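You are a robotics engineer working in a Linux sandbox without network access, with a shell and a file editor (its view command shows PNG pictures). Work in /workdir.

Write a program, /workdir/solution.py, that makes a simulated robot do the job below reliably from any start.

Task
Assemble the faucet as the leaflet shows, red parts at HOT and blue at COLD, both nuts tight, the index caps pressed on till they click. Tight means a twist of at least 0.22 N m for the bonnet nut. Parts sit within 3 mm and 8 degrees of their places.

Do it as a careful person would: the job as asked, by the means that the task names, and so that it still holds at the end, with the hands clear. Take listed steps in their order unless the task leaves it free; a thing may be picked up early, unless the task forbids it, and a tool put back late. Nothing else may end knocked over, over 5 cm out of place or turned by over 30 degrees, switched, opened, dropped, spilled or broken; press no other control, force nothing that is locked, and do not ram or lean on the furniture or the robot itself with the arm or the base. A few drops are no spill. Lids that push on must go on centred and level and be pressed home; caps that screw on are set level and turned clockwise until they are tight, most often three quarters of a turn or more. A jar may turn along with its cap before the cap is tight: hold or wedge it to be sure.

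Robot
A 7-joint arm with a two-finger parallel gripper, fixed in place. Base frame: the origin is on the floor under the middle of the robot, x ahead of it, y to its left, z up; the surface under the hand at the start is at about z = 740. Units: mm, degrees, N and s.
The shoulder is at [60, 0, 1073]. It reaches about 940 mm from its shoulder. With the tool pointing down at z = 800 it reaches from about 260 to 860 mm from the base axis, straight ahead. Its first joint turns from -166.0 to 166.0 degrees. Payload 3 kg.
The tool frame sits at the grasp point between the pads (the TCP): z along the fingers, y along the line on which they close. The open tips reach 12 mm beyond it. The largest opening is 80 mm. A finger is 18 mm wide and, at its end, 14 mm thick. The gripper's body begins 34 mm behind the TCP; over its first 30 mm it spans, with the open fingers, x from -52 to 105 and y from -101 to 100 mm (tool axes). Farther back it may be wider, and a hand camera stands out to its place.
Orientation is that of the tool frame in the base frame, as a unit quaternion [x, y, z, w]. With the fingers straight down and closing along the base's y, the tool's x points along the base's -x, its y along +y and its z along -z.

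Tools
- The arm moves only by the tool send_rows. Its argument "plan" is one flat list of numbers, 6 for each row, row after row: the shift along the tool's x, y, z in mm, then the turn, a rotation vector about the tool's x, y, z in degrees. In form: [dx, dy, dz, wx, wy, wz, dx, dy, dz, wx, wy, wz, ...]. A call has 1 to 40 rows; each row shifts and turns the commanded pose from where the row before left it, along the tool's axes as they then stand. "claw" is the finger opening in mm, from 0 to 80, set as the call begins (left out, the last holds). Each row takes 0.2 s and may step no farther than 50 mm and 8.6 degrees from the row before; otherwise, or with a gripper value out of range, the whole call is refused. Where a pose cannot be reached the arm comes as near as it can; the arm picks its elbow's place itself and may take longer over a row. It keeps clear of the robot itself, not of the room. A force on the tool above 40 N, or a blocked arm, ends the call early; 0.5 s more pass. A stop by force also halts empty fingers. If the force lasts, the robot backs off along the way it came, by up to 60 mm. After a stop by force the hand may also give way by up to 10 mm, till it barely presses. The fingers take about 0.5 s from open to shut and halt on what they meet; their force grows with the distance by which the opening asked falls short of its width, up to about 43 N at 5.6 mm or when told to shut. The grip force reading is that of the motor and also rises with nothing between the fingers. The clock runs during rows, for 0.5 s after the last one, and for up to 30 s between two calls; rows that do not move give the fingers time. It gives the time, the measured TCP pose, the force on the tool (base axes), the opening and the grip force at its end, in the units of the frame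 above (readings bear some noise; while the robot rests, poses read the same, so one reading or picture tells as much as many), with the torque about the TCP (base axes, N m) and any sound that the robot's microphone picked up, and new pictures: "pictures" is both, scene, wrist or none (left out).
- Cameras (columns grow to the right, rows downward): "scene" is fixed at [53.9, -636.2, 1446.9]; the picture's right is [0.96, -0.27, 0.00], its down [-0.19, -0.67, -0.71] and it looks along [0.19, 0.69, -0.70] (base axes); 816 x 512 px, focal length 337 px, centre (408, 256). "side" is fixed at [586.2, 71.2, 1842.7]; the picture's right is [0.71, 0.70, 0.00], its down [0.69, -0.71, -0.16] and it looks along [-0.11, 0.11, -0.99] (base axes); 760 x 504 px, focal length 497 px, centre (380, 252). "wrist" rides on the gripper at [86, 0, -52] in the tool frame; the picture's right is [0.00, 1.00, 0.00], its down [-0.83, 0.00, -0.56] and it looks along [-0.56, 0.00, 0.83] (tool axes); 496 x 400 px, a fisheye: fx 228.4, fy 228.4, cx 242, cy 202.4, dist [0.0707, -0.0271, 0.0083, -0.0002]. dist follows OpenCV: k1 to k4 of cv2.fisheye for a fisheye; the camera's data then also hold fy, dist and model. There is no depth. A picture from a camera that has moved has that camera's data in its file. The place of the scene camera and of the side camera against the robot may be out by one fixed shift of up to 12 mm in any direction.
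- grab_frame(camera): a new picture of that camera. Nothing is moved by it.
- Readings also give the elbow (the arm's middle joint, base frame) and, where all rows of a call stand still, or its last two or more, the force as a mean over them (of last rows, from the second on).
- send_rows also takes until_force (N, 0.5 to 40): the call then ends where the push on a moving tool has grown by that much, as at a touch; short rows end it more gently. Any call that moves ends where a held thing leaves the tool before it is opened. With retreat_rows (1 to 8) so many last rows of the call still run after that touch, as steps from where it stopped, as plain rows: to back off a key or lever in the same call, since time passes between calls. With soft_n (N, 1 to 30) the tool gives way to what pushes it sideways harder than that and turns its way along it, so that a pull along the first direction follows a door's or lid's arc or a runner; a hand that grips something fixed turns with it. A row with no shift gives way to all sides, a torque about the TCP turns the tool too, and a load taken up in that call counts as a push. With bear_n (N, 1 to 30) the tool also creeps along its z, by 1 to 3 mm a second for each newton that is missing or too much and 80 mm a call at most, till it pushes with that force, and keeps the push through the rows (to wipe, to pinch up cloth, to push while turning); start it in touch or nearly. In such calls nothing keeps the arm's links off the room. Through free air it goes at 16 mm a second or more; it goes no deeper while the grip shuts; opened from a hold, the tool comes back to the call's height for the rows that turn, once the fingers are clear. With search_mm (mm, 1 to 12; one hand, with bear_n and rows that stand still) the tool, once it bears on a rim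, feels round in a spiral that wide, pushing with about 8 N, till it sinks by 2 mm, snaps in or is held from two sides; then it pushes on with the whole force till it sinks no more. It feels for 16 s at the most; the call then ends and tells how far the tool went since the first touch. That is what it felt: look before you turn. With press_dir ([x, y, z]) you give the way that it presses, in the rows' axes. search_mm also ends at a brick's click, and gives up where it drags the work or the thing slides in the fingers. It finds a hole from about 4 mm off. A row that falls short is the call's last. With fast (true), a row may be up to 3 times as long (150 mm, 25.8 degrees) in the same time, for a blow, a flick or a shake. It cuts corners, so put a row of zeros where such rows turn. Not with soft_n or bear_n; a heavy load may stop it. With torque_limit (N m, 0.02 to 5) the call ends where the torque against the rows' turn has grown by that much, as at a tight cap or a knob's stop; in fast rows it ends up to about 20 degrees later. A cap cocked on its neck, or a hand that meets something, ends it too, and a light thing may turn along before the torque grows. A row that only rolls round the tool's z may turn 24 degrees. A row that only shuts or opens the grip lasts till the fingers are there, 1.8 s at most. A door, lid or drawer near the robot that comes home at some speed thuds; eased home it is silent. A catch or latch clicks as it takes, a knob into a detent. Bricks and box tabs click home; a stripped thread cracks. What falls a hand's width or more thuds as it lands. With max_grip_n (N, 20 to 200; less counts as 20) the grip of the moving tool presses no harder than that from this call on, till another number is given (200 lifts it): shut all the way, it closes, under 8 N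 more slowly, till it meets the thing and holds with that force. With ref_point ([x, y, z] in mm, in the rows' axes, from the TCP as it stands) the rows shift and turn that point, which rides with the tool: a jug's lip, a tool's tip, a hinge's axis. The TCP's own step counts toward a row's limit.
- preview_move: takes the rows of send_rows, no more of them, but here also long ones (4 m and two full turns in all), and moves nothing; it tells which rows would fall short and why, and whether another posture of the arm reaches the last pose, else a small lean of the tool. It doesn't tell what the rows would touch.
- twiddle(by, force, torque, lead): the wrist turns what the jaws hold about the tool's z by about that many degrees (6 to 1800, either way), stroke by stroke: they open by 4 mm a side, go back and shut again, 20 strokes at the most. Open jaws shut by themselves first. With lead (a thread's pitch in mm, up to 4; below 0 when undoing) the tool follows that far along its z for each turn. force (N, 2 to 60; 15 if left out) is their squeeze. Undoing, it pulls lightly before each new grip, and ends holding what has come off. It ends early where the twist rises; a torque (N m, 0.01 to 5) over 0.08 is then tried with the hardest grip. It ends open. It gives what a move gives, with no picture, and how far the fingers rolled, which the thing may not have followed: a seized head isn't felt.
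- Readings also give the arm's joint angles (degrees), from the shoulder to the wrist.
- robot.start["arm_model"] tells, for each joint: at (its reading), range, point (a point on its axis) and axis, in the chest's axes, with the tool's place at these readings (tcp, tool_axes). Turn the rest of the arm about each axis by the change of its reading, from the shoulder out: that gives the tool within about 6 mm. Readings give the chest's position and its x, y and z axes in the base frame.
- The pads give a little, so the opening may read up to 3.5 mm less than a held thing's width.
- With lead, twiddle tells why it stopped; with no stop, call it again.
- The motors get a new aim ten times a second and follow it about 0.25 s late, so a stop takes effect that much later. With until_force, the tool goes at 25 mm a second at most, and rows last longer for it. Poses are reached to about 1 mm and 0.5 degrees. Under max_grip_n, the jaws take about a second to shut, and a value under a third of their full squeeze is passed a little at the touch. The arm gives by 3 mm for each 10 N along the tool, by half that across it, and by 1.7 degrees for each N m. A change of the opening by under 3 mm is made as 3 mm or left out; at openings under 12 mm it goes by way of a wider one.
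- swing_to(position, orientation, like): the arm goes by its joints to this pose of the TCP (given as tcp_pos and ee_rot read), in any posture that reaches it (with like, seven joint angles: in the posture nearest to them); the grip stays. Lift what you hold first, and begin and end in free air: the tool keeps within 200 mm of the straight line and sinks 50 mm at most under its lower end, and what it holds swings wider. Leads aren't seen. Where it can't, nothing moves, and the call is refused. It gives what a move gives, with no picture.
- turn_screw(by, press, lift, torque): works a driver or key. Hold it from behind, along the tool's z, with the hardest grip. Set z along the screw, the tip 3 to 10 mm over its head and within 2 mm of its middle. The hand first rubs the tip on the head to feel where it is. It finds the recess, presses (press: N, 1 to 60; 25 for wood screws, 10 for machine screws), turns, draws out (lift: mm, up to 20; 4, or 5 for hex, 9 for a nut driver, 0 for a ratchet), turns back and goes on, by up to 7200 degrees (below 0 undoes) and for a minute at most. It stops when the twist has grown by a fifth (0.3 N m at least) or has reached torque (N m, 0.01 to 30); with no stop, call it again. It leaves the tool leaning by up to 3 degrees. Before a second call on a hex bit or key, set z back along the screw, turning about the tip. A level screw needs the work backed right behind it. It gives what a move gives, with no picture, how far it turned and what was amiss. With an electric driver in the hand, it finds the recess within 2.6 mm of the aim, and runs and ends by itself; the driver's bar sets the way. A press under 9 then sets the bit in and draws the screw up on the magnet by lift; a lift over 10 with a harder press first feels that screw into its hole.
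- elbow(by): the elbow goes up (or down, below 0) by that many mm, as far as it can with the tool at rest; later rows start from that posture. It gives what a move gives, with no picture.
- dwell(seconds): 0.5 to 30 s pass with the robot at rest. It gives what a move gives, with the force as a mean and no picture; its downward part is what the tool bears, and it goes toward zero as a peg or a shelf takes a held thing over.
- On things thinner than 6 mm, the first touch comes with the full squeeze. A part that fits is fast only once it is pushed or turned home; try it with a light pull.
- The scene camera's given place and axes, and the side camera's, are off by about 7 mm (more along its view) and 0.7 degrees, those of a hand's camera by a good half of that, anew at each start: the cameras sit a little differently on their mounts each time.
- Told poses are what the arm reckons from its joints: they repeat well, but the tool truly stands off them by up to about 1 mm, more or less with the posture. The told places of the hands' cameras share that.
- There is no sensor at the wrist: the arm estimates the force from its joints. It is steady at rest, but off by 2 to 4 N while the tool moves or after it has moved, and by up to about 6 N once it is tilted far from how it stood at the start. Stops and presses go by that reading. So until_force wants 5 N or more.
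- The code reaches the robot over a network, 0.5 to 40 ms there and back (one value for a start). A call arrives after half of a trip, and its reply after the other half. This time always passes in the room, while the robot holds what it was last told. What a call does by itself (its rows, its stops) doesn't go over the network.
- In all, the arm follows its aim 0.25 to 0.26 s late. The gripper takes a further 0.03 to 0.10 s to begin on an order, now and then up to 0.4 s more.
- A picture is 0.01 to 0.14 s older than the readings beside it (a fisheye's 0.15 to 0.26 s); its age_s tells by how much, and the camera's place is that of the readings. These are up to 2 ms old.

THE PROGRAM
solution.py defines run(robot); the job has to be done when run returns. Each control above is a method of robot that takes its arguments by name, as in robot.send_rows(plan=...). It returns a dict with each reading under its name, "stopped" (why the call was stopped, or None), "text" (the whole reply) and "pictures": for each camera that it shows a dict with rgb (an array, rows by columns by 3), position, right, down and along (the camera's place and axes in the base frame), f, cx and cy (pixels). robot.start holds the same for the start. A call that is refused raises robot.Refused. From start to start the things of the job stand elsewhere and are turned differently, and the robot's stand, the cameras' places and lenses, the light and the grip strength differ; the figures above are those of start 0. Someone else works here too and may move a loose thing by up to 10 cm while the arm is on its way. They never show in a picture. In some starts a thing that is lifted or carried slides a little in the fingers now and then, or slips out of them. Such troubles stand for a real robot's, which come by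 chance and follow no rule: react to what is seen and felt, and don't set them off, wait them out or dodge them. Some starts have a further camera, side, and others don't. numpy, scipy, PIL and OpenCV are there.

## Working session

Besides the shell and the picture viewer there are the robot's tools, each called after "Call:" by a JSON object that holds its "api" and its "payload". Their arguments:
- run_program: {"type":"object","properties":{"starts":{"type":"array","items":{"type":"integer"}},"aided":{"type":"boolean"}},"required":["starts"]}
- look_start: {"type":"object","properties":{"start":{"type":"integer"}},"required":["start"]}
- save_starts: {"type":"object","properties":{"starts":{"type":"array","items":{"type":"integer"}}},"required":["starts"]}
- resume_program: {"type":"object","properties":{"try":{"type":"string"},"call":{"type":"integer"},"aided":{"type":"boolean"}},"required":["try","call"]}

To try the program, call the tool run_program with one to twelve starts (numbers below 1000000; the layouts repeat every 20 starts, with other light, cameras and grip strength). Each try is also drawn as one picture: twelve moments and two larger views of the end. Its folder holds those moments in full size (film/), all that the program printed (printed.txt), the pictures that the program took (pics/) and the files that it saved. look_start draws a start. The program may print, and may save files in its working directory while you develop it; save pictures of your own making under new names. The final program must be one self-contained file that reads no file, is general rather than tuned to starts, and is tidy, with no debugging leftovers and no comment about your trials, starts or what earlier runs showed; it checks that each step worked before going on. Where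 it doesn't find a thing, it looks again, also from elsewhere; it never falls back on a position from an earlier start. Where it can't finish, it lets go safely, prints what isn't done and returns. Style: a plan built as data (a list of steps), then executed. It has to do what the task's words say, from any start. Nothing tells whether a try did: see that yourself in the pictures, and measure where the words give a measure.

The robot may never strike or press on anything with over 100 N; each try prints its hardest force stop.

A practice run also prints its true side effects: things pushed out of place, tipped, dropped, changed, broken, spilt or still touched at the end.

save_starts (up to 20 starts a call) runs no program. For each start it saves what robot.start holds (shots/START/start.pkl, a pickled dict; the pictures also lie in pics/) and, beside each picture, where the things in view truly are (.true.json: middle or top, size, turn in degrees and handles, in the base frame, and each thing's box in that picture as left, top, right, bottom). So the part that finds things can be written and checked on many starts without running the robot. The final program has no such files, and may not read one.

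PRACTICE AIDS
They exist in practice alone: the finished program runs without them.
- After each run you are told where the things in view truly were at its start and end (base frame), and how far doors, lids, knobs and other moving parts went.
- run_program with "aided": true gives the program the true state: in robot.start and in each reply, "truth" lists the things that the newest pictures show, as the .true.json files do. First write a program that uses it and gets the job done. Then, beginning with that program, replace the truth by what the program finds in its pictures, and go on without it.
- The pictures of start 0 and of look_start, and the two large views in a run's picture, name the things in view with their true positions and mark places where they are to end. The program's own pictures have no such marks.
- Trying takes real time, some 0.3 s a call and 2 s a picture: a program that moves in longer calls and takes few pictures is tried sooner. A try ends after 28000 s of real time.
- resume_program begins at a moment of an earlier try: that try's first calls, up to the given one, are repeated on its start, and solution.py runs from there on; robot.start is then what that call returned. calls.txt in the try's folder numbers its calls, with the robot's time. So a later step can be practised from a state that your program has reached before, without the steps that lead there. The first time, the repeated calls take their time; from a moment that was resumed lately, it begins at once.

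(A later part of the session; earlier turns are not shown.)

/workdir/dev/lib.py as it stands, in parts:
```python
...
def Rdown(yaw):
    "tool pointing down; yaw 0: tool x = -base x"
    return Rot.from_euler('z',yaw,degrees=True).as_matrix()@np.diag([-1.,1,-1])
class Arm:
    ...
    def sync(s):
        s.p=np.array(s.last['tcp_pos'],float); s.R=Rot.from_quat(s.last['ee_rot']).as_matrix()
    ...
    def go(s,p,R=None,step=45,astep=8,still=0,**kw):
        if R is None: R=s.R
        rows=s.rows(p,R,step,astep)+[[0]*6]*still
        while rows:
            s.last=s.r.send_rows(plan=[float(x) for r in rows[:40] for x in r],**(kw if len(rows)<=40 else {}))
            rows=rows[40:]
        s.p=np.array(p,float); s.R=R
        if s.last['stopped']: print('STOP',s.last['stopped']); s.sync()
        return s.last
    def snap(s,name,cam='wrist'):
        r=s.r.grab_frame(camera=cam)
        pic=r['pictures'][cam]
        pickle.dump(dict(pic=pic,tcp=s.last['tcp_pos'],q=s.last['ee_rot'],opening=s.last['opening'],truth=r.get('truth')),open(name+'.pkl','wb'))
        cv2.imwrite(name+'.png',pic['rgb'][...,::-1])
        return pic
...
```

Call:
{"api": "run_program", "payload": {"starts": [1], "aided": true}}

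```text
start 1: the program ran to its end; ended at 18 s after 21 calls; force stops 0; side effects: none; picture: runs/003_start1/film.png
truly, at the start (base frame, mm): red valve cartridge middle [662.0, 214.0, 772.0], turned 154.0 degrees; chrome collar middle [675.0, 131.0, 753.0], turned -161.0 degrees; acrylic knob middle [586.0, -391.0, 757.0], turned -171.0 degrees; blue valve cartridge middle [657.0, 254.0, 772.0], turned 70.0 degrees; chrome collar middle [463.0, 288.0, 753.0], turned 22.0 degrees; acrylic knob middle [649.0, -554.0, 757.0], turned -87.0 degrees; lift rod middle [487.0, -437.0, 790.0], turned -117.0 degrees; bonnet nut middle [567.0, 201.0, 750.0], turned -161.0 degrees; red index cap middle [463.0, -243.0, 747.0], turned -110.0 degrees; bonnet nut middle [406.0, 55.0, 750.0], turned 32.0 degrees; blue index cap middle [383.0, -375.0, 747.0], turned 45.0 degrees; leaflet middle [771.0, -189.0, 873.0], turned -103.0 degrees; rod block middle [485.0, -436.0, 755.0], turned -117.0 degrees
truly, at the end (base frame, mm): red valve cartridge middle [662.0, 214.0, 772.0], turned 154.0 degrees; chrome collar middle [675.0, 131.0, 753.0], turned -161.0 degrees; acrylic knob middle [586.0, -391.0, 757.0], turned -171.0 degrees; blue valve cartridge middle [657.0, 254.0, 772.0], turned 70.0 degrees; chrome collar middle [463.0, 288.0, 753.0], turned 22.0 degrees; acrylic knob middle [649.0, -554.0, 757.0], turned -87.0 degrees; lift rod middle [487.0, -437.0, 790.0], turned -117.0 degrees; bonnet nut middle [567.0, 201.0, 750.0], turned -161.0 degrees; red index cap middle [463.0, -243.0, 747.0], turned -110.0 degrees; bonnet nut middle [406.0, 55.0, 750.0], turned 32.0 degrees; blue index cap middle [383.0, -375.0, 747.0], turned 45.0 degrees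; leaflet middle [771.0, -189.0, 873.0], turned -103.0 degrees; rod block middle [485.0, -436.0, 755.0], turned -117.0 degrees
6, 28.8, -11.8, 95.4, 6.5, 56.6, -13.6]
elbow: [273.9, -65.0, 1310.9]
joints allow a turn about the tool's z of: [150.0, -210.0]
chest position: [-0.1, 0.0, 1073.1]
chest axes: [[1.0, 0.0, 0.0], [0.0, 1.0, 0.0], [0.0, 0.0, 1.0]]
time_s: 3.9
tcp_pos: [741.0, -273.8, 1029.9]
ee_rot: [0.113, 0.994, -0.002, -0.002]
ft_force: [-1.2, -0.7, 1.9]
mean force: [-1.17, -0.67, 2.25]
wrist_torque: [0.1, 0.06, 0.28]
opening: 80.0
grasp_force: 0.1
joint angles: [-14.2, 37.4, -11.2, 70.8, 6.8, 72.6, -12.2]
elbow: [305.0, -78.1, 1275.0]
joints allow a turn about the tool's z of: [140.0, -210.0]
chest position: [-0.1, 0.0, 1073.1]
chest axes: [[1.0, 0.0, 0.0], [0.0, 1.0, 0.0], [0.0, 0.0, 1.0]]
time_s: 5.5
tcp_pos: [702.5, -173.1, 960.0]
ee_rot: [0.113, 0.994, -0.002, -0.001]
ft_force: [-0.8, -1.2, 0.8]
mean force: [-0.7, -0.73, 0.56]
wrist_torque: [0.09, 0.03, 0.13]
opening: 80.0
grasp_force: 0.0
joint angles: [-6.4, 27.0, -10.0, 98.1, 5.1, 55.5, -5.2]
elbow: [273.0, -37.9, 1318.0]
joints allow a turn about the tool's z of: [150.0, -230.0]
chest position: [-0.1, 0.0, 1073.1]
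chest axes: [[1.0, 0.0001, 0.0], [-0.0001, 1.0, 0.0], [0.0, 0.0, 1.0]]
time_s: 7.1
tcp_pos: [760.7, -186.1, 1030.0]
ee_rot: [0.112, 0.994, -0.002, -0.002]
ft_force: [-0.2, 0.1, -0.5]
mean force: [-0.19, 0.15, 0.27]
wrist_torque: [0.01, 0.05, 0.08]
opening: 80.0
grasp_force: 0.1
joint angles: [-8.0, 35.1, -9.6, 74.4, 5.6, 71.2, -4.7]
elbow: [304.1, -48.0, 1285.0]
joints allow a turn about the tool's z of: [130.0, -220.0]
chest position: [-0.1, 0.0, 1073.1]
chest axes: [[1.0, 0.0, 0.0], [0.0, 1.0, 0.0], [0.0, 0.0, 1.0]]
time_s: 8.6
tcp_pos: [723.0, -85.1, 960.2]
ee_rot: [0.113, 0.994, -0.002, -0.001]
ft_force: [1.4, -0.8, 2.5]
mean force: [0.5, -0.08, 2.12]
wrist_torque: [0.02, 0.12, 0.25]
opening: 80.0
grasp_force: 0.0
joint angles: [-0.4, 27.4, -7.9, 97.2, 4.1, 55.8, 3.2]
elbow: [278.0, -13.0, 1316.0]
joints allow a turn about the tool's z of: [140.0, -240.0]
chest position: [-0.1, 0.0, 1073.1]
chest axes: [[1.0, 0.0, 0.0], [0.0, 1.0, 0.0], [0.0, 0.0, 1.0]]
time_s: 10.2
tcp_pos: [781.5, -98.6, 1029.6]
ee_rot: [0.113, 0.994, -0.002, -0.002]
ft_force: [-0.6, -0.8, 0.9]
mean force: [-0.38, -0.79, 1.33]
wrist_torque: [-0.02, 0.05, 0.13]
opening: 80.0
grasp_force: 0.0
joint angles: [-2.2, 35.7, -7.8, 73.2, 4.6, 71.6, 2.9]
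elbow: [309.9, -21.1, 1282.1]
joints allow a turn about the tool's z of: [120.0, -220.0]
chest position: [-0.1, 0.0, 1073.1]
chest axes: [[1.0, 0.0, 0.0], [0.0, 1.0, 0.0], [0.0, 0.0, 1.0]]
```

```bash
cd /workdir; ls runs/003_start1 runs/003_start1/*/ | head -80; cat runs/003_start1/calls.txt | head; cat > dev/mont.py <<'E'
import sys,cv2,numpy as np
# mont.py out cols scale [rot] files...
out,cols,sc=sys.argv[1],int(sys.argv[2]),float(sys.argv[3]); fs=sys.argv[4:]
rot=fs[0]=='rot'
if rot: fs=fs[1:]
ims=[]
for f in fs:
    im=cv2.imread(f)
    if rot: im=im[::-1,::-1]
    im=cv2.resize(im,None,fx=sc,fy=sc,interpolation=cv2.INTER_CUBIC)
    if ims: im=cv2.resize(im,ims[0].shape[1::-1])
    cv2.putText(im,f.split('/')[-1],(3,14),0,0.5,(0,255,255),1); ims.append(im)
while len(ims)%cols: ims.append(np.zeros_like(ims[0]))
cv2.imwrite(out,np.vstack([np.hstack(ims[i:i+cols]) for i in range(0,len(ims),cols)]))
E
D=$(dirname $(find runs/003_start1 -name leaf0.png)); python3 dev/mont.py dev/v.png 3 1.3 rot $D/leaf{5,3,1,4,2,0}.png
```

```text
runs/003_start1:
body0.pkl
body0.png
body1.pkl
body1.png
body2.pkl
body2.png
body3.pkl
body3.png
calls.txt
film
film.png
leaf0.pkl
leaf0.png
leaf1.pkl
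leaf1.png
leaf2.pkl
leaf2.png
leaf3.pkl
leaf3.png
leaf4.pkl
leaf4.png
leaf5.pkl
leaf5.png
pics
printed.txt
solution.py

runs/003_start1/film/:
00_0s.png
01_0s.png
02_6s.png
03_6s.png
04_6s.png
05_12s.png
06_12s.png
07_18s.png
08_18s.png
09_18s.png
10_18s.png
11_18s.png

runs/003_start1/pics/:
000_scene.json
000_scene.png
000_side.json
000_side.png
000_wrist.json
000_wrist.png
002_wrist.json
002_wrist.png
004_wrist.json
004_wrist.png
007_wrist.json
007_wrist.png
009_wrist.json
009_wrist.png
011_wrist.json
011_wrist.png
013_wrist.json
013_wrist.png
017_wrist.json
017_wrist.png
019_wrist.json
019_wrist.png
021_wrist.json
021_wrist.png
024_wrist.json
024_wrist.png
1 2.4 s send_rows
2 2.4 s grab_frame
3 3.9 s send_rows
4 4.0 s grab_frame
5 5.5 s send_rows
6 5.5 s grab_frame
7 7.1 s send_rows
8 7.1 s grab_frame
9 8.6 s send_rows
10 8.7 s grab_frame
```

View /workdir/dev/v.png

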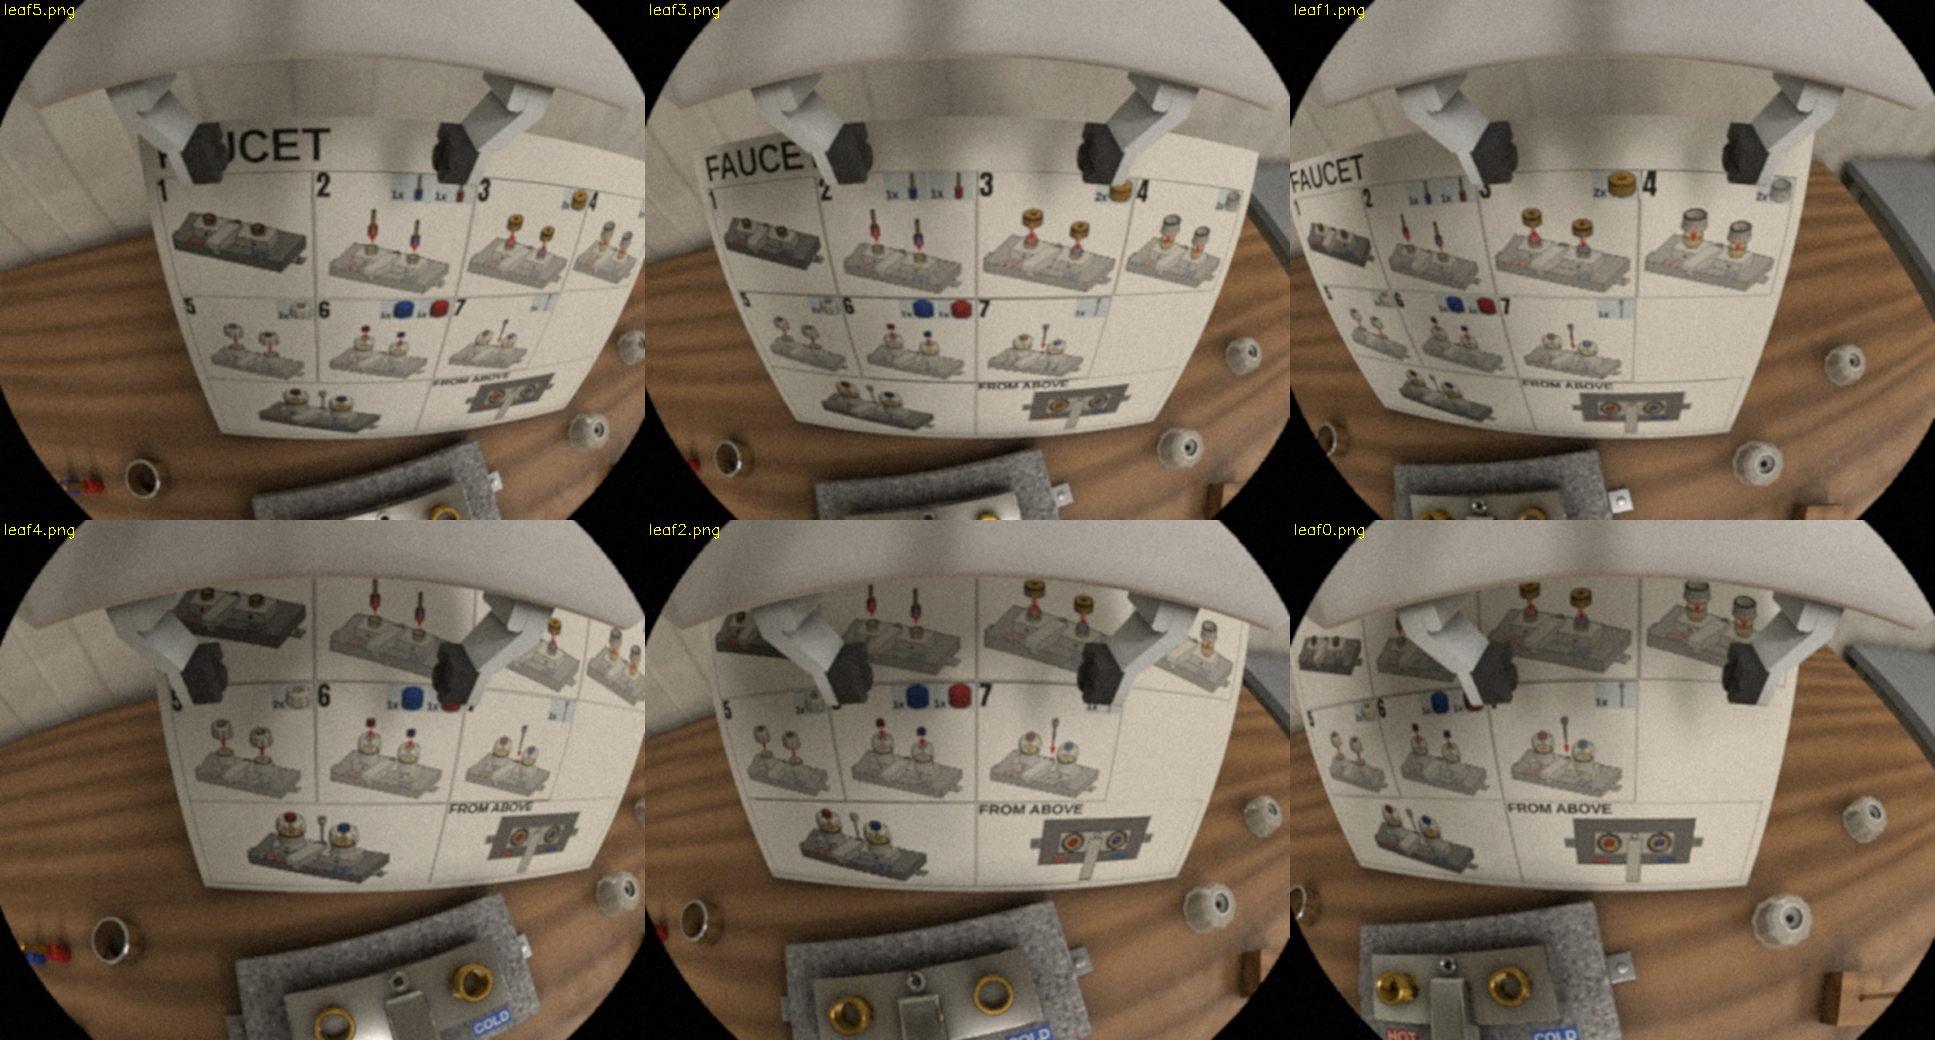

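```bash
cd /workdir; python3 dev/mont.py dev/v.png 2 1.9 rot runs/003_start1/body?.png
```

```text
(no output)
```

View /workdir/dev/v.png

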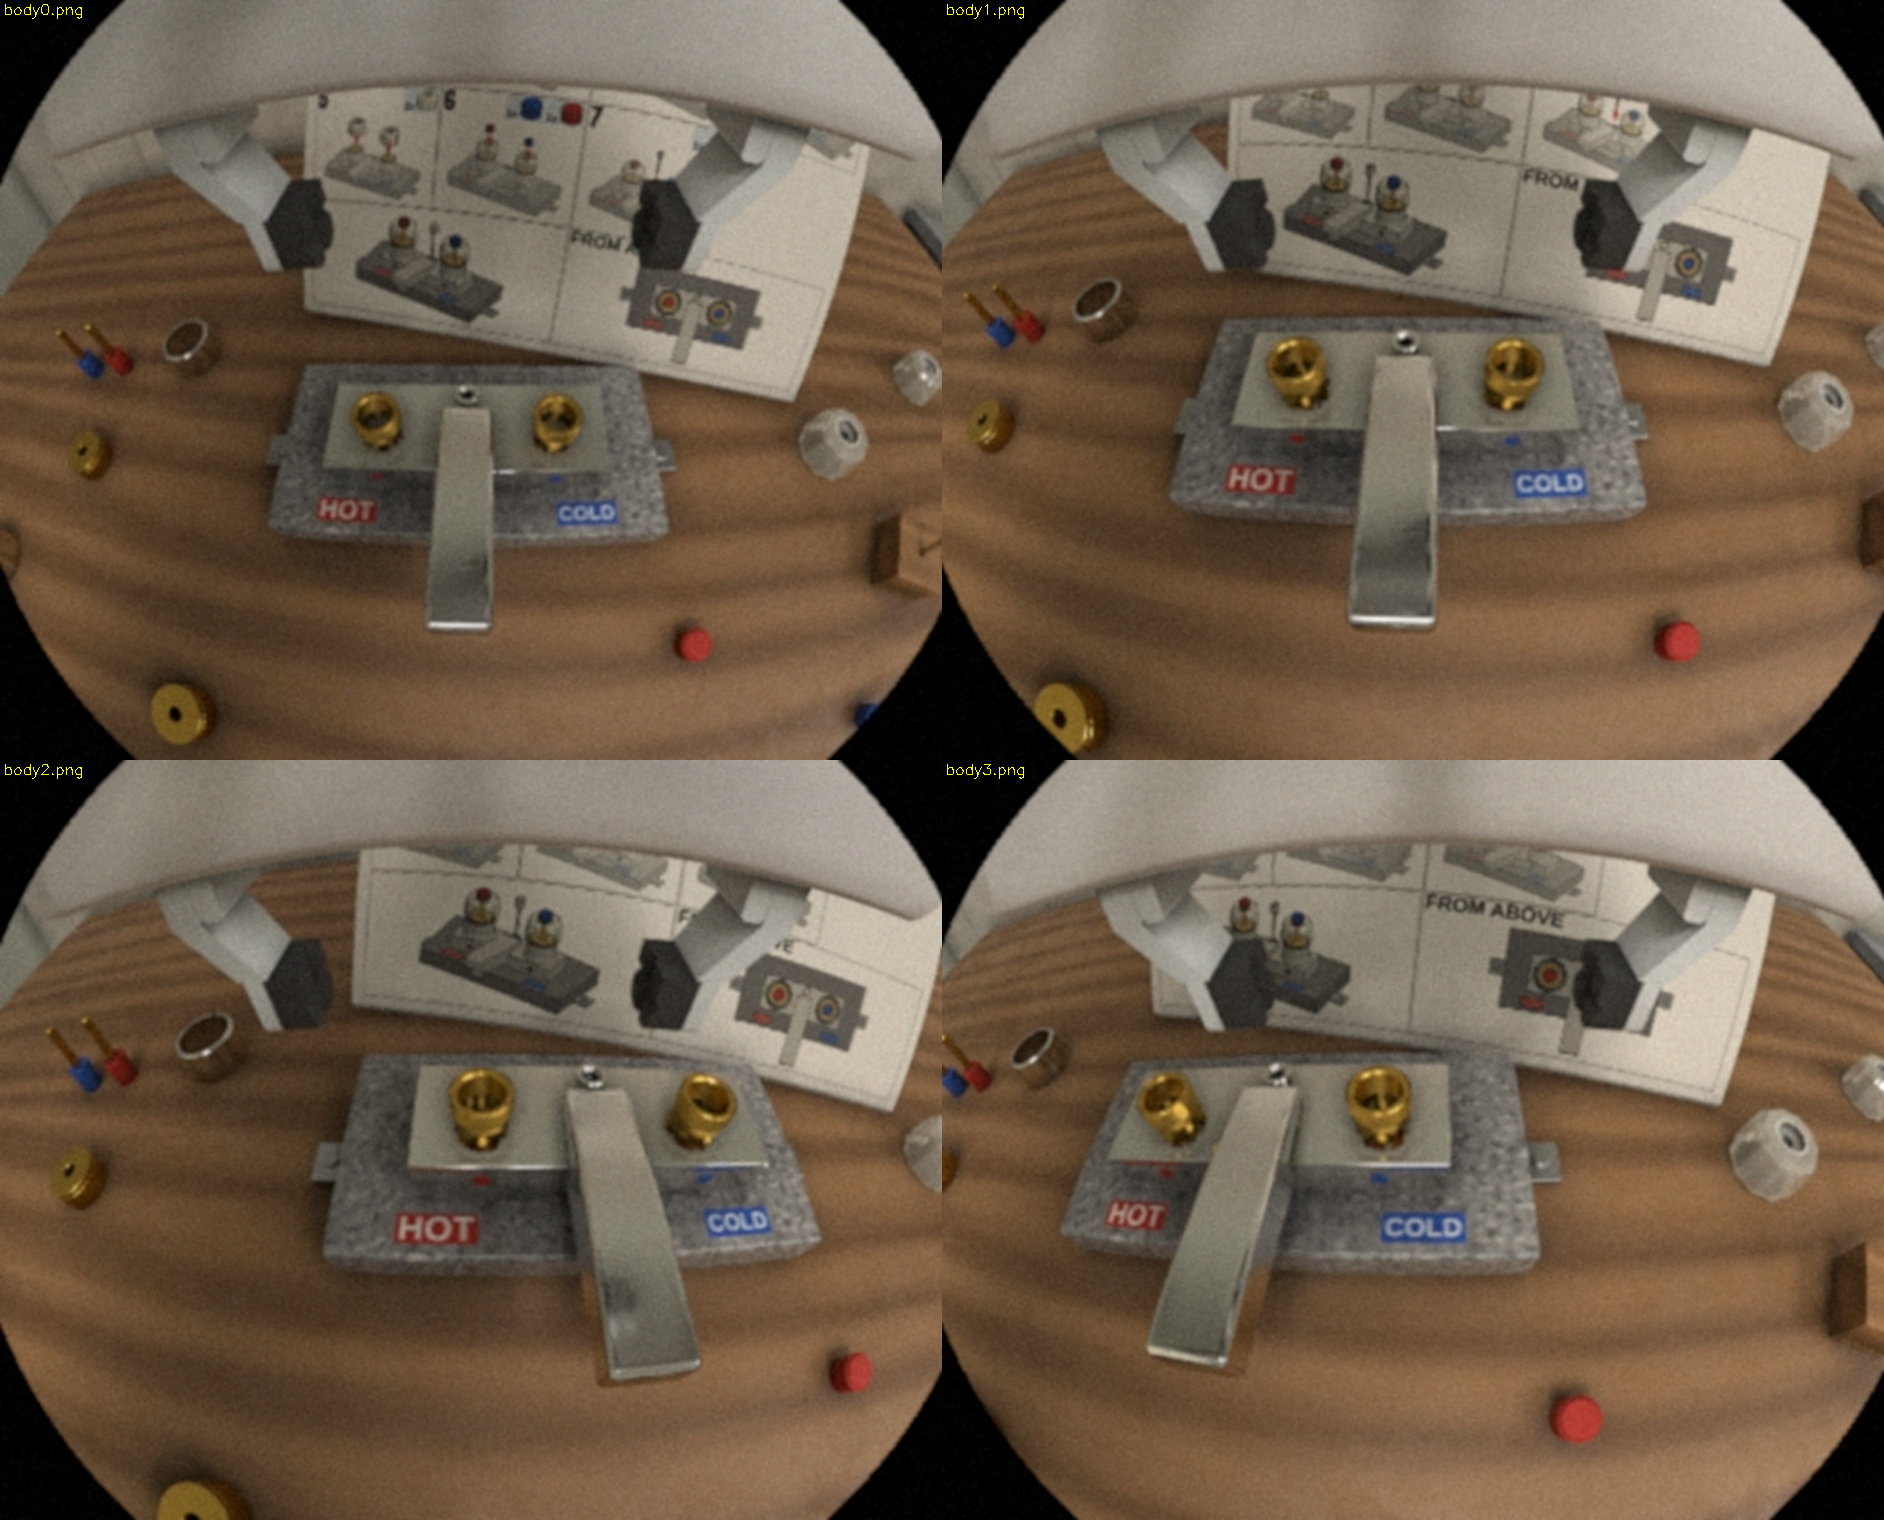

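```bash
cd /workdir; python3 -c "
import pickle
d=pickle.load(open('runs/003_start1/body1.pkl','rb')); print(d['truth']); print({k:v for k,v in d['pic'].items() if k!='rgb'},d['tcp'],d['q'])"; head -20 runs/003_start1/printed.txt; cat runs/003_start1/calls.txt | tail -5
```

```text
[{'name': 'red valve cartridge', 'centre': [662.0, 214.0, 772.0], 'size': [19.0, 19.0, 64.0], 'yaw': 154.0, 'tilt': 0, 'foot_top_z': [740.0, 804.0]}, {'name': 'chrome collar', 'centre': [675.0, 131.0, 753.0], 'size': [49.0, 49.0, 26.0], 'yaw': -161.0, 'tilt': 0, 'foot_top_z': [740.0, 766.0]}, {'name': 'acrylic knob', 'centre': [586.0, -391.0, 757.0], 'size': [52.0, 49.0, 34.0], 'yaw': -171.0, 'tilt': 0, 'foot_top_z': [740.0, 774.0]}, {'name': 'blue valve cartridge', 'centre': [657.0, 254.0, 772.0], 'size': [19.0, 19.0, 64.0], 'yaw': 70.0, 'tilt': 0, 'foot_top_z': [740.0, 804.0]}, {'name': 'chrome collar', 'centre': [463.0, 288.0, 753.0], 'size': [49.0, 49.0, 26.0], 'yaw': 22.0, 'tilt': 0, 'foot_top_z': [740.0, 766.0]}, {'name': 'acrylic knob', 'centre': [649.0, -554.0, 757.0], 'size': [52.0, 49.0, 34.0], 'yaw': -87.0, 'tilt': 0, 'foot_top_z': [740.0, 774.0]}, {'name': 'lift rod', 'centre': [487.0, -437.0, 790.0], 'size': [14.0, 14.0, 91.0], 'yaw': -117.0, 'tilt': 2, 'foot_top_z': [745.0, 836.0]}, {'name': 'bonnet nut', 'centre': [567.0, 201.0, 750.0], 'size': [37.0, 37.0, 20.0], 'yaw': -161.0, 'tilt': 0, 'foot_top_z': [740.0, 760.0]}, {'name': 'red index cap', 'centre': [463.0, -243.0, 747.0], 'size': [20.0, 20.0, 15.0], 'yaw': -110.0, 'tilt': 0, 'foot_top_z': [740.0, 755.0]}, {'name': 'bonnet nut', 'centre': [406.0, 55.0, 750.0], 'size': [37.0, 37.0, 20.0], 'yaw': 32.0, 'tilt': 0, 'foot_top_z': [740.0, 760.0]}, {'name': 'blue index cap', 'centre': [383.0, -375.0, 747.0], 'size': [20.0, 20.0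, 15.0], 'yaw': 45.0, 'tilt': 0, 'foot_top_z': [740.0, 755.0]}, {'name': 'leaflet', 'centre': [771.0, -189.0, 873.0], 'size': [420.0, 193.0, 265.0], 'yaw': -103.0, 'tilt': 0, 'foot_top_z': [740.0, 1005.0]}, {'name': 'rod block', 'centre': [485.0, -436.0, 755.0], 'size': [50.0, 50.0, 30.0], 'yaw': -117.0, 'tilt': 0, 'foot_top_z': [740.0, 770.0]}]
{'position': array([ 473.6, -119.4,  951.3]), 'right': array([-0.0047,  1.    , -0.0019]), 'down': array([0.8267, 0.0049, 0.5626]), 'along': array([ 0.5626,  0.0011, -0.8267]), 'f': 228.4, 'cx': 242.0, 'cy': 202.4, 'fy': 228.4, 'dist': array([ 0.0707, -0.0271,  0.0083, -0.0002]), 'model': 'fisheye', 'age_s': 0.189} [559.9, -119.5, 900.1] [-0.002, 1.0, -0.001, 0.0]
dict_keys(['stopped', 'text', 'time_s', 'tcp_pos', 'ee_rot', 'ft_force', 'wrist_torque', 'opening', 'grasp_force', 'joint angles', 'elbow', 'chest position', 'chest axes', 'truth', 'pictures', 'arm_model'])
time_s: 2.4
tcp_pos: [682.3, -260.9, 959.6]
ee_rot: [0.113, 0.994, -0.002, -0.002]
ft_force: [1.0, -0.3, 0.9]
mean force: [1.37, -0.35, 0.61]
wrist_torque: [0.16, 0.17, 0.32]
opening: 80.0
grasp_force: 0.0
joint angles: [-12.6, 28.8, -11.8, 95.4, 6.5, 56.6, -13.6]
elbow: [273.9, -65.0, 1310.9]
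joints allow a turn about the tool's z of: [150.0, -210.0]
chest position: [-0.1, 0.0, 1073.1]
chest axes: [[1.0, 0.0, 0.0], [0.0, 1.0, 0.0], [0.0, 0.0, 1.0]]
time_s: 3.9
tcp_pos: [741.0, -273.8, 1029.9]
ee_rot: [0.113, 0.994, -0.002, -0.002]
ft_force: [-1.2, -0.7, 1.9]
mean force: [-1.17, -0.67, 2.25]
wrist_torque: [0.1, 0.06, 0.28]
17 15.2 s grab_frame
18 16.5 s send_rows
19 16.6 s grab_frame
20 18.1 s send_rows
21 18.1 s grab_frame
```

View /workdir/runs/003_start1/film.png

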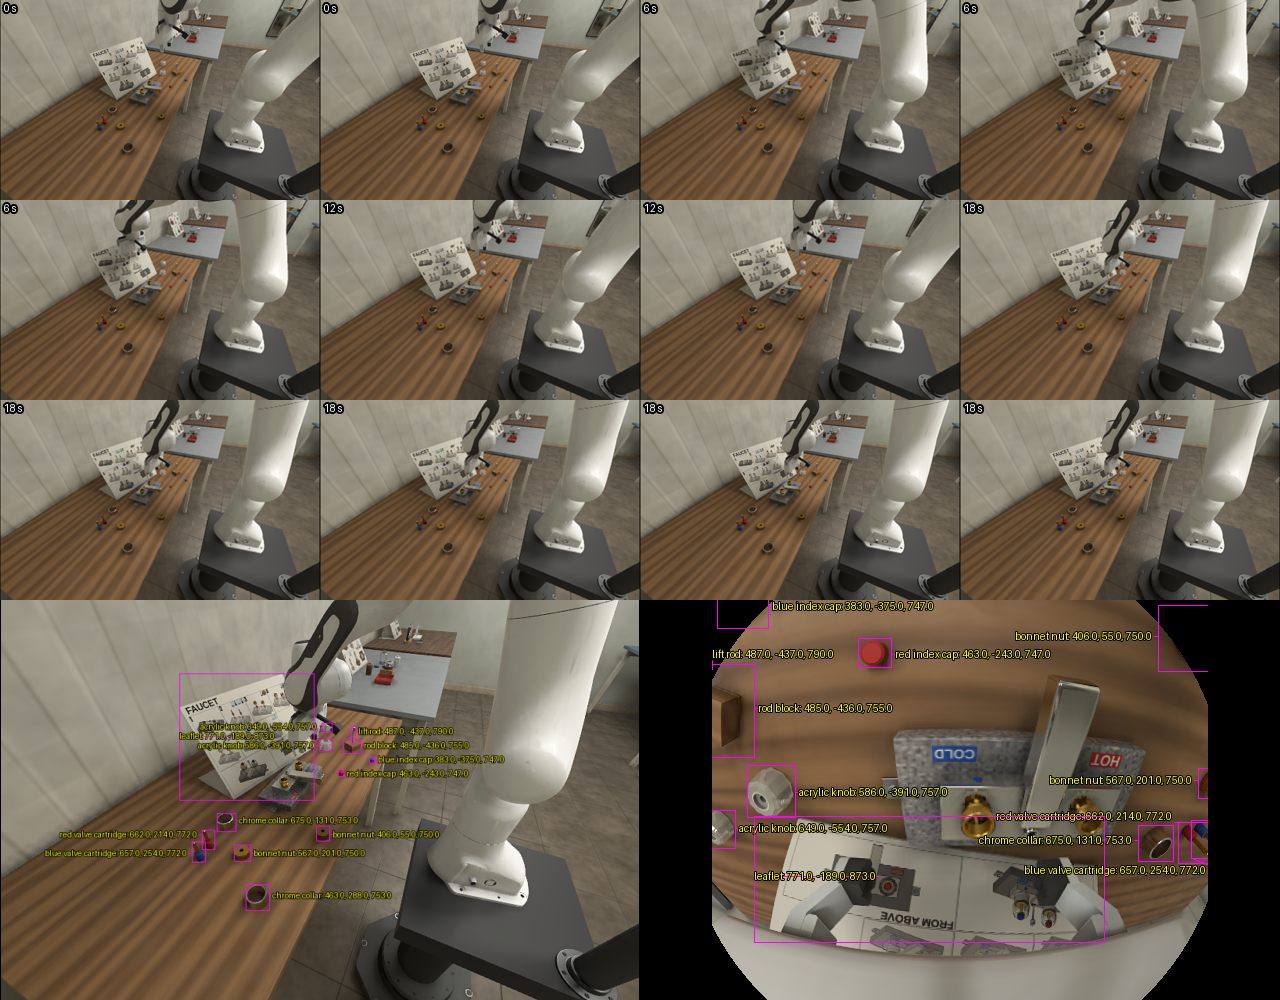

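```bash
cd /workdir; cat > dev/e2.py <<'E'
def run(robot):
    a=Arm(robot)
    R=Rdown(0)
    items=dict(knob=(426,70,774),cap=(487,-61,755),cart=(473,426,804),collar=(443,520,766),nut=(631,412,760),rod=(617,-199,836))
    for n,(x,y,z) in items.items():
        RR=R if n not in('knob','cap') else Rdown(180-45 if n=='knob' else -90)
        if n=='knob': RR=Rdown(90)
        off=RR@np.array([86,0,0])
        a.go([a.p[0],a.p[1],920]); a.go([x,y,920],RR)
        zz={'knob':790,'cap':790,'cart':820,'collar':785,'nut':785,'rod':852}[n]
        a.go(np.array([x,y,920])-off); a.go(np.array([x,y,zz])-off,still=2); a.snap(n+'_top')
        a.go([a.p[0],a.p[1],max(zz,z+30)]); a.go([x,y,max(zz,z+30)])
        a.go([x,y,756 if n not in('rod','cart') else z-25],still=2); a.snap(n+'_side')
        a.go([x,y,920])
E
cat dev/lib.py dev/e2.py > solution.py
```

```text
(no output)
```

Call:
{"api": "run_program", "payload": {"starts": [10], "aided": true}}

```text
start 10: the program ran to its end; ended at 59 s after 60 calls; force stops 4, the hardest at 48 N; side effects: none; picture: runs/004_start10/film.png
truly, at the start (base frame, mm): red valve cartridge middle [473.0, 426.0, 772.0], turned 69.0 degrees; chrome collar middle [660.0, 302.0, 753.0], turned 103.0 degrees; acrylic knob middle [426.0, 70.0, 757.0], turned -27.0 degrees; blue valve cartridge middle [691.0, 160.0, 772.0], turned -9.0 degrees; chrome collar middle [443.0, 520.0, 753.0], turned 97.0 degrees; acrylic knob middle [662.0, -10.0, 757.0], turned -78.0 degrees; lift rod middle [617.0, -199.0, 790.0], turned -55.0 degrees; bonnet nut middle [688.0, 486.0, 750.0], turned 23.0 degrees; red index cap middle [487.0, -61.0, 747.0], turned -23.0 degrees; bonnet nut middle [631.0, 412.0, 750.0], turned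 -54.0 degrees; blue index cap middle [555.0, -59.0, 747.0], turned 163.0 degrees
truly, at the end (base frame, mm): red valve cartridge middle [473.0, 426.0, 772.0], turned 69.0 degrees; chrome collar middle [660.0, 302.0, 753.0], turned 103.0 degrees; acrylic knob middle [402.0, -25.0, 757.0], turned -25.0 degrees; blue valve cartridge middle [691.0, 160.0, 772.0], turned -9.0 degrees; chrome collar middle [443.0, 520.0, 753.0], turned 97.0 degrees; acrylic knob middle [662.0, -10.0, 757.0], turned -78.0 degrees; lift rod middle [617.0, -199.0, 790.0], turned -55.0 degrees; bonnet nut middle [688.0, 486.0, 750.0], turned 23.0 degrees; red index cap middle [487.0, -61.0, 747.0], turned -23.0 degrees; bonnet nut middle [631.0, 412.0, 750.0], turned -54.0 degrees; blue index cap middle [555.0, -59.0, 747.0], turned 163.0 degrees
STOP stopped in row 4: the force on the tool passed its limit at 44 N (the readings are from after the stop); the commanded pose is now the measured one
STOP stopped in row 1: the force on the tool passed its limit at 40 N (the readings are from after the stop); the commanded pose is now the measured one
STOP stopped in row 2: the force on the tool passed its limit at 40 N (the readings are from after the stop); the commanded pose is now the measured one
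STOP stopped in row 2: the force on the tool passed its limit at 48 N (the readings are from after the stop); the commanded pose is now the measured one
```

```bash
cd /workdir; D=runs/004_start10; cat $D/calls.txt | tr '\n' ';'; python3 - <<'E'
import pickle,cv2,numpy as np
D='runs/004_start10/'
ims=[]
for v in ('top','side'):
  row=[]
  for n in 'knob cap cart collar nut rod'.split():
    d=pickle.load(open(D+f'{n}_{v}.pkl','rb')); print(n,v,d['tcp'],d['q'])
    im=d['pic']['rgb'][...,::-1]
    c=im[0:200,142:342] if v=='top' else im[170:370,142:342]
    row.append(cv2.resize(c[::-1,::-1],None,fx=2.5,fy=2.5,interpolation=cv2.INTER_CUBIC))
  ims.append(row)
cv2.imwrite('dev/v.png',np.vstack([np.hstack(ims[0][:3]),np.hstack(ims[1][:3]),np.hstack(ims[0][3:]),np.hstack(ims[1][3:])]))
E
```

```text
1 1.1 s send_rows;2 4.1 s send_rows;3 5.0 s send_rows;4 6.2 s send_rows;5 6.2 s grab_frame;6 7.2 s send_rows;7 8.0 s send_rows;8 8.9 s send_rows;9 8.9 s grab_frame;10 10.1 s send_rows;11 10.8 s send_rows;12 16.3 s send_rows;13 17.0 s send_rows;14 17.9 s send_rows;15 17.9 s grab_frame;16 18.7 s send_rows;17 19.7 s send_rows;18 20.9 s send_rows;19 20.9 s grab_frame;20 22.2 s send_rows;21 22.9 s send_rows;22 24.4 s send_rows;23 25.2 s send_rows;24 26.3 s send_rows;25 26.3 s grab_frame;26 27.1 s send_rows;27 28.0 s send_rows;28 29.3 s send_rows;29 29.3 s grab_frame;30 30.8 s send_rows;31 31.5 s send_rows;32 32.7 s send_rows;33 33.6 s send_rows;34 35.1 s send_rows;35 35.1 s grab_frame;36 35.9 s send_rows;37 37.0 s send_rows;38 38.1 s send_rows;39 38.1 s grab_frame;40 39.5 s send_rows;41 40.2 s send_rows;42 41.7 s send_rows;43 42.5 s send_rows;44 43.5 s send_rows;45 43.5 s grab_frame;46 44.2 s send_rows;47 45.2 s send_rows;48 46.3 s send_rows;49 46.3 s grab_frame;50 47.7 s send_rows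;51 48.4 s send_rows;52 51.5 s send_rows;53 53.1 s send_rows;54 53.8 s send_rows;55 53.8 s grab_frame;56 54.6 s send_rows;57 55.5 s send_rows;58 57.9 s send_rows;59 57.9 s grab_frame;60 59.1 s send_rows;knob top [427.3, 155.5, 825.8] [-0.706, 0.708, -0.001, 0.002]
cap top [479.4, -48.6, 844.1] [0.802, 0.598, -0.002, -0.005]
cart top [535.4, 159.4, 886.1] [0.67, 0.742, -0.003, -0.001]
collar top [617.3, 262.9, 850.5] [0.674, 0.739, -0.003, -0.004]
nut top [520.2, 122.1, 930.7] [0.682, 0.731, -0.005, -0.002]
rod top [-27.5, 95.8, 1069.7] [0.682, 0.731, -0.005, -0.002]
knob side [431.2, 138.2, 822.0] [0.72, -0.692, 0.023, -0.036]
cap side [503.9, 33.8, 809.8] [0.802, 0.598, 0.0, -0.005]
cart side [526.3, 245.0, 845.1] [0.67, 0.742, -0.002, -0.001]
collar side [609.1, 348.2, 822.4] [0.674, 0.739, -0.002, -0.004]
nut side [513.2, 207.6, 901.7] [0.682, 0.731, -0.005, -0.002]
rod side [-34.1, 181.9, 1028.6] [0.682, 0.731, -0.005, -0.002]
```

View /workdir/dev/v.png

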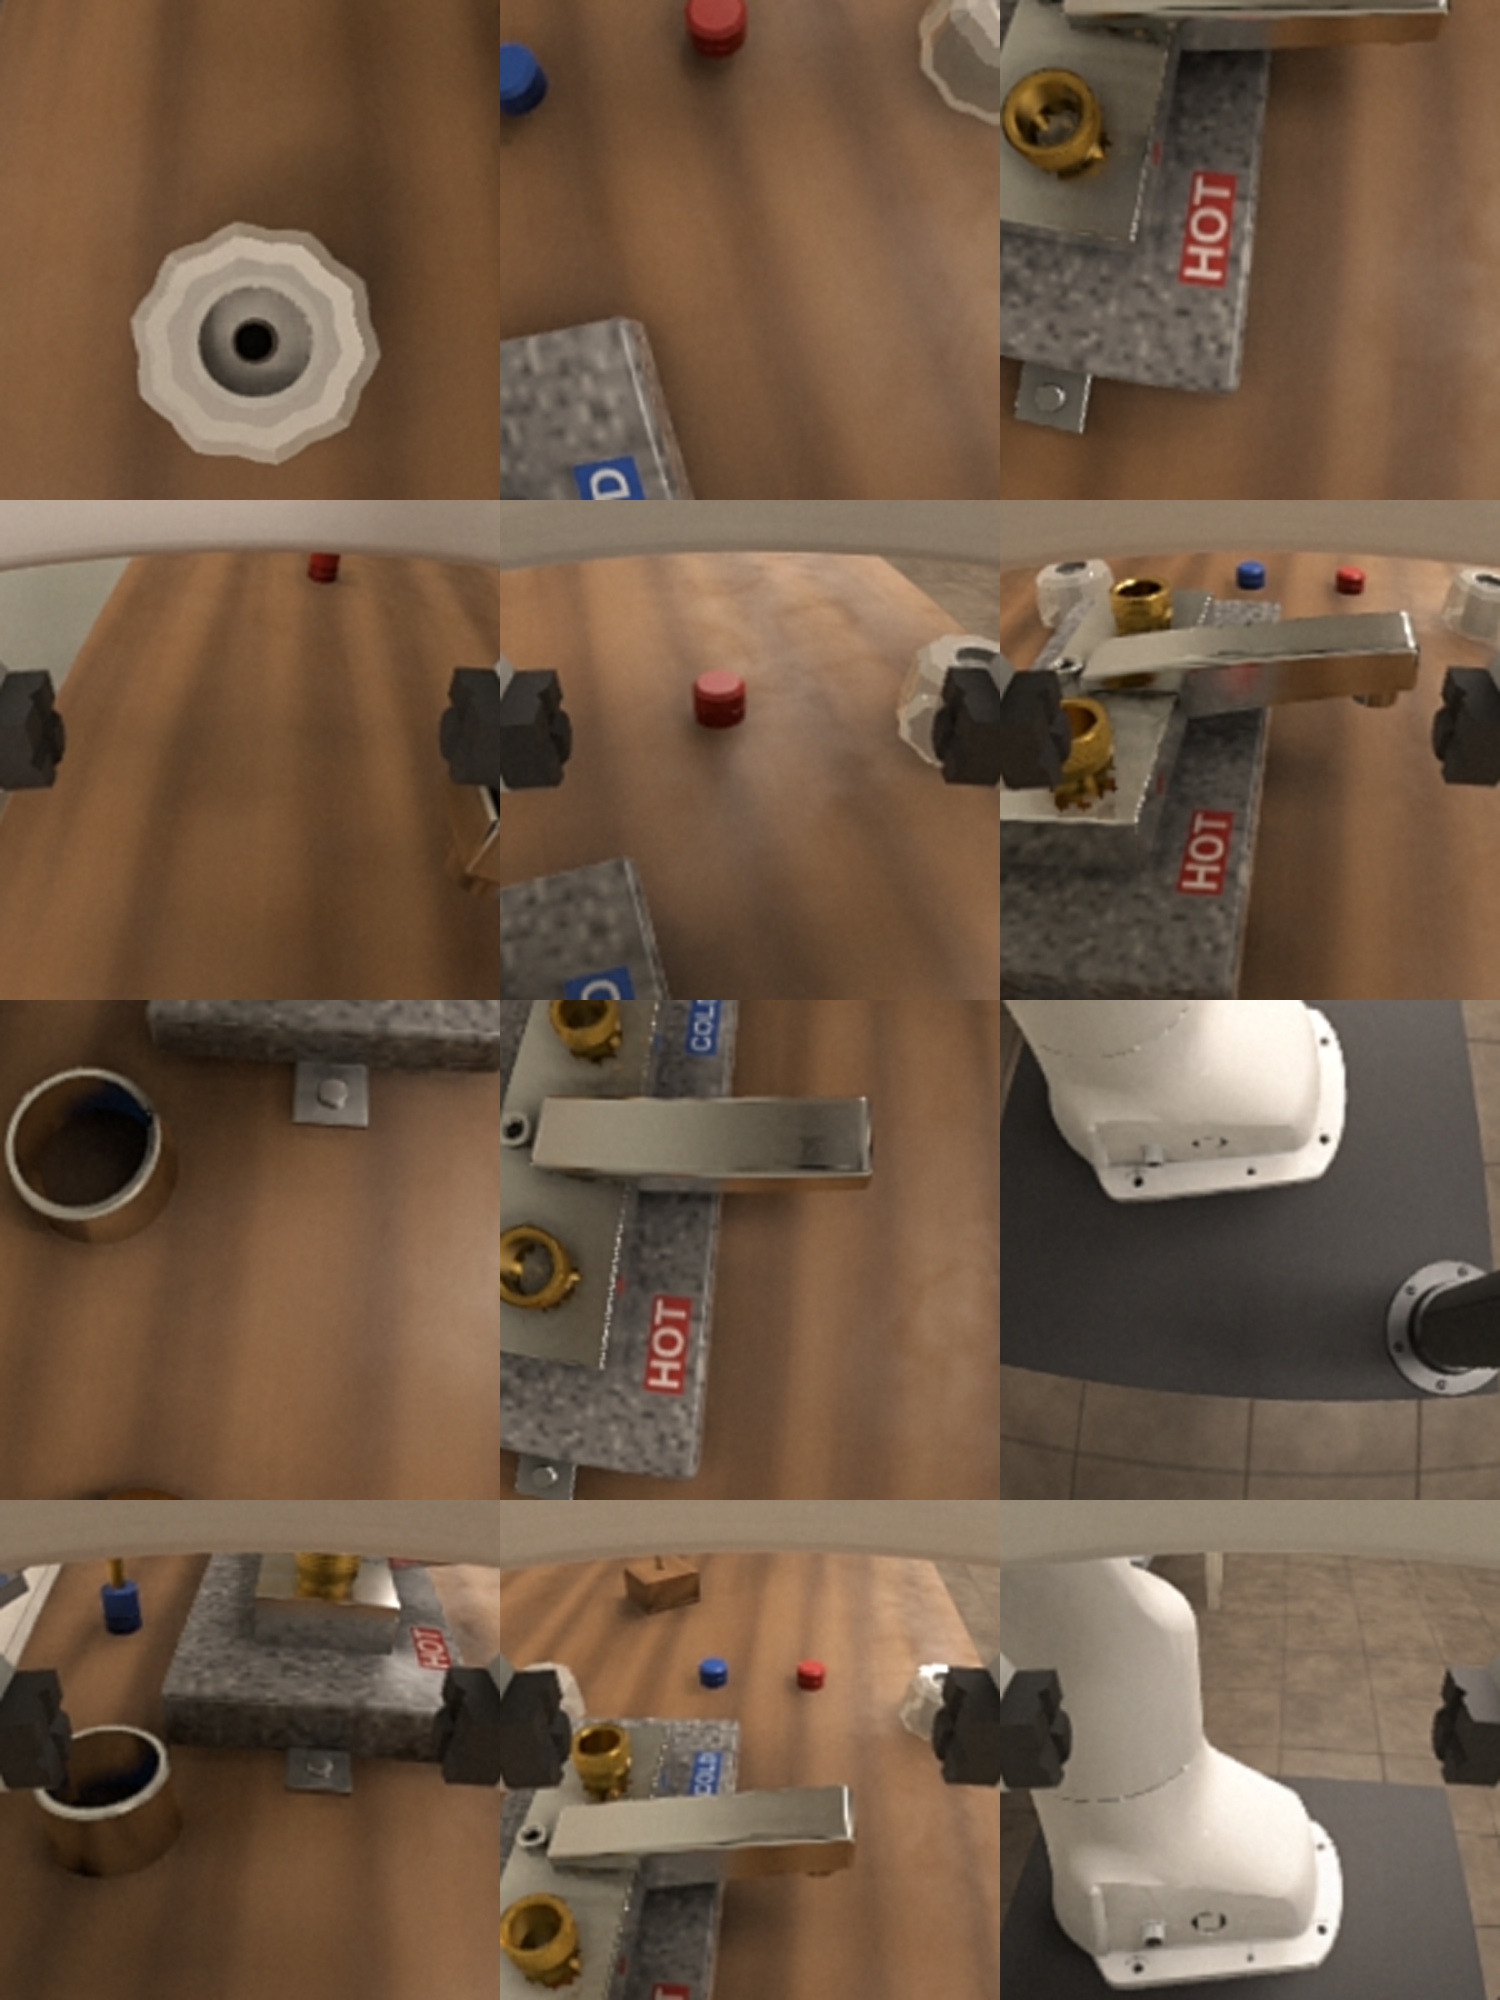

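```bash
cd /workdir; python3 - <<'E'
s=open('dev/lib.py').read()
s=s.replace("""        if s.last['stopped']: print('STOP',s.last['stopped']); s.sync()
""","""        if s.last['stopped']: print('STOP',s.last['stopped']); s.sync()
        elif np.linalg.norm(s.p-s.last['tcp_pos'])>5: print('SHORT',s.p,s.last['text']); s.sync()
""")
open('dev/lib.py','w').write(s)
E
cat > dev/e2.py <<'E'
def run(robot):
    a=Arm(robot)
    R=Rdown(0)
    items=dict(cap=(487,-61,755),cart=(473,426,804),collar=(443,520,766),nut=(631,412,760),rod=(617,-199,836))
    for n,(x,y,z) in items.items():
        RR=R
        off=RR@np.array([86,0,0])
        a.go([a.p[0],a.p[1],920]); a.go([x,y,920],RR)
        zz={'cap':810,'cart':820,'collar':785,'nut':785,'rod':852}[n]
        a.go(np.array([x,y,920])-off); a.go(np.array([x,y,zz if n!='cap' else 850])-off,still=2); a.snap(n+'_top')
        a.go([a.p[0],a.p[1],max(a.p[2],z+30)]); a.go([x,y,a.p[2]])
        a.go([x,y,(756 if n!='cap' else 770) if n not in('rod','cart') else z-25],still=2); a.snap(n+'_side')
        if n in('rod','cart'):
            a.go([x,y,z+20]);a.go([x-60,y,z+20]); a.go([x-45,y,z+20]);a.go([x+35,y,z+20]); a.go([x+35,y,z-10],still=2); a.snap(n+'_side2'); a.go([x+35,y,z+20]);
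        if n=='collar':
            a.snap('hand_scene','scene'); a.snap('hand_side','side')
        a.go([x,y,920])
    k=0
    for yaw in (-60,0,60):
      for dy in (-51,0,51):
        RR=Rdown(yaw); off=RR@np.array([60,0,0])
        a.go(np.array([615,115+dy,870])-off,RR,still=2); a.snap(f'body{k}'); k+=1
    a.go([450,200,950],Rdown(0))
    print(robot.preview_move(plan=[0,0,0,0,0,200]))
    print(robot.preview_move(plan=[-700,0,0,0,0,0]))
    r=robot.send_rows(plan=[0,0,0,0,0,20]*15); print(r['text'],r['stopped'],r.keys())
    r=robot.send_rows(plan=[0,0,0,0,0,-20]*1); print(r['text'],r['stopped'])
E
cat dev/lib.py dev/e2.py > solution.py
```

```text
(no output)
```

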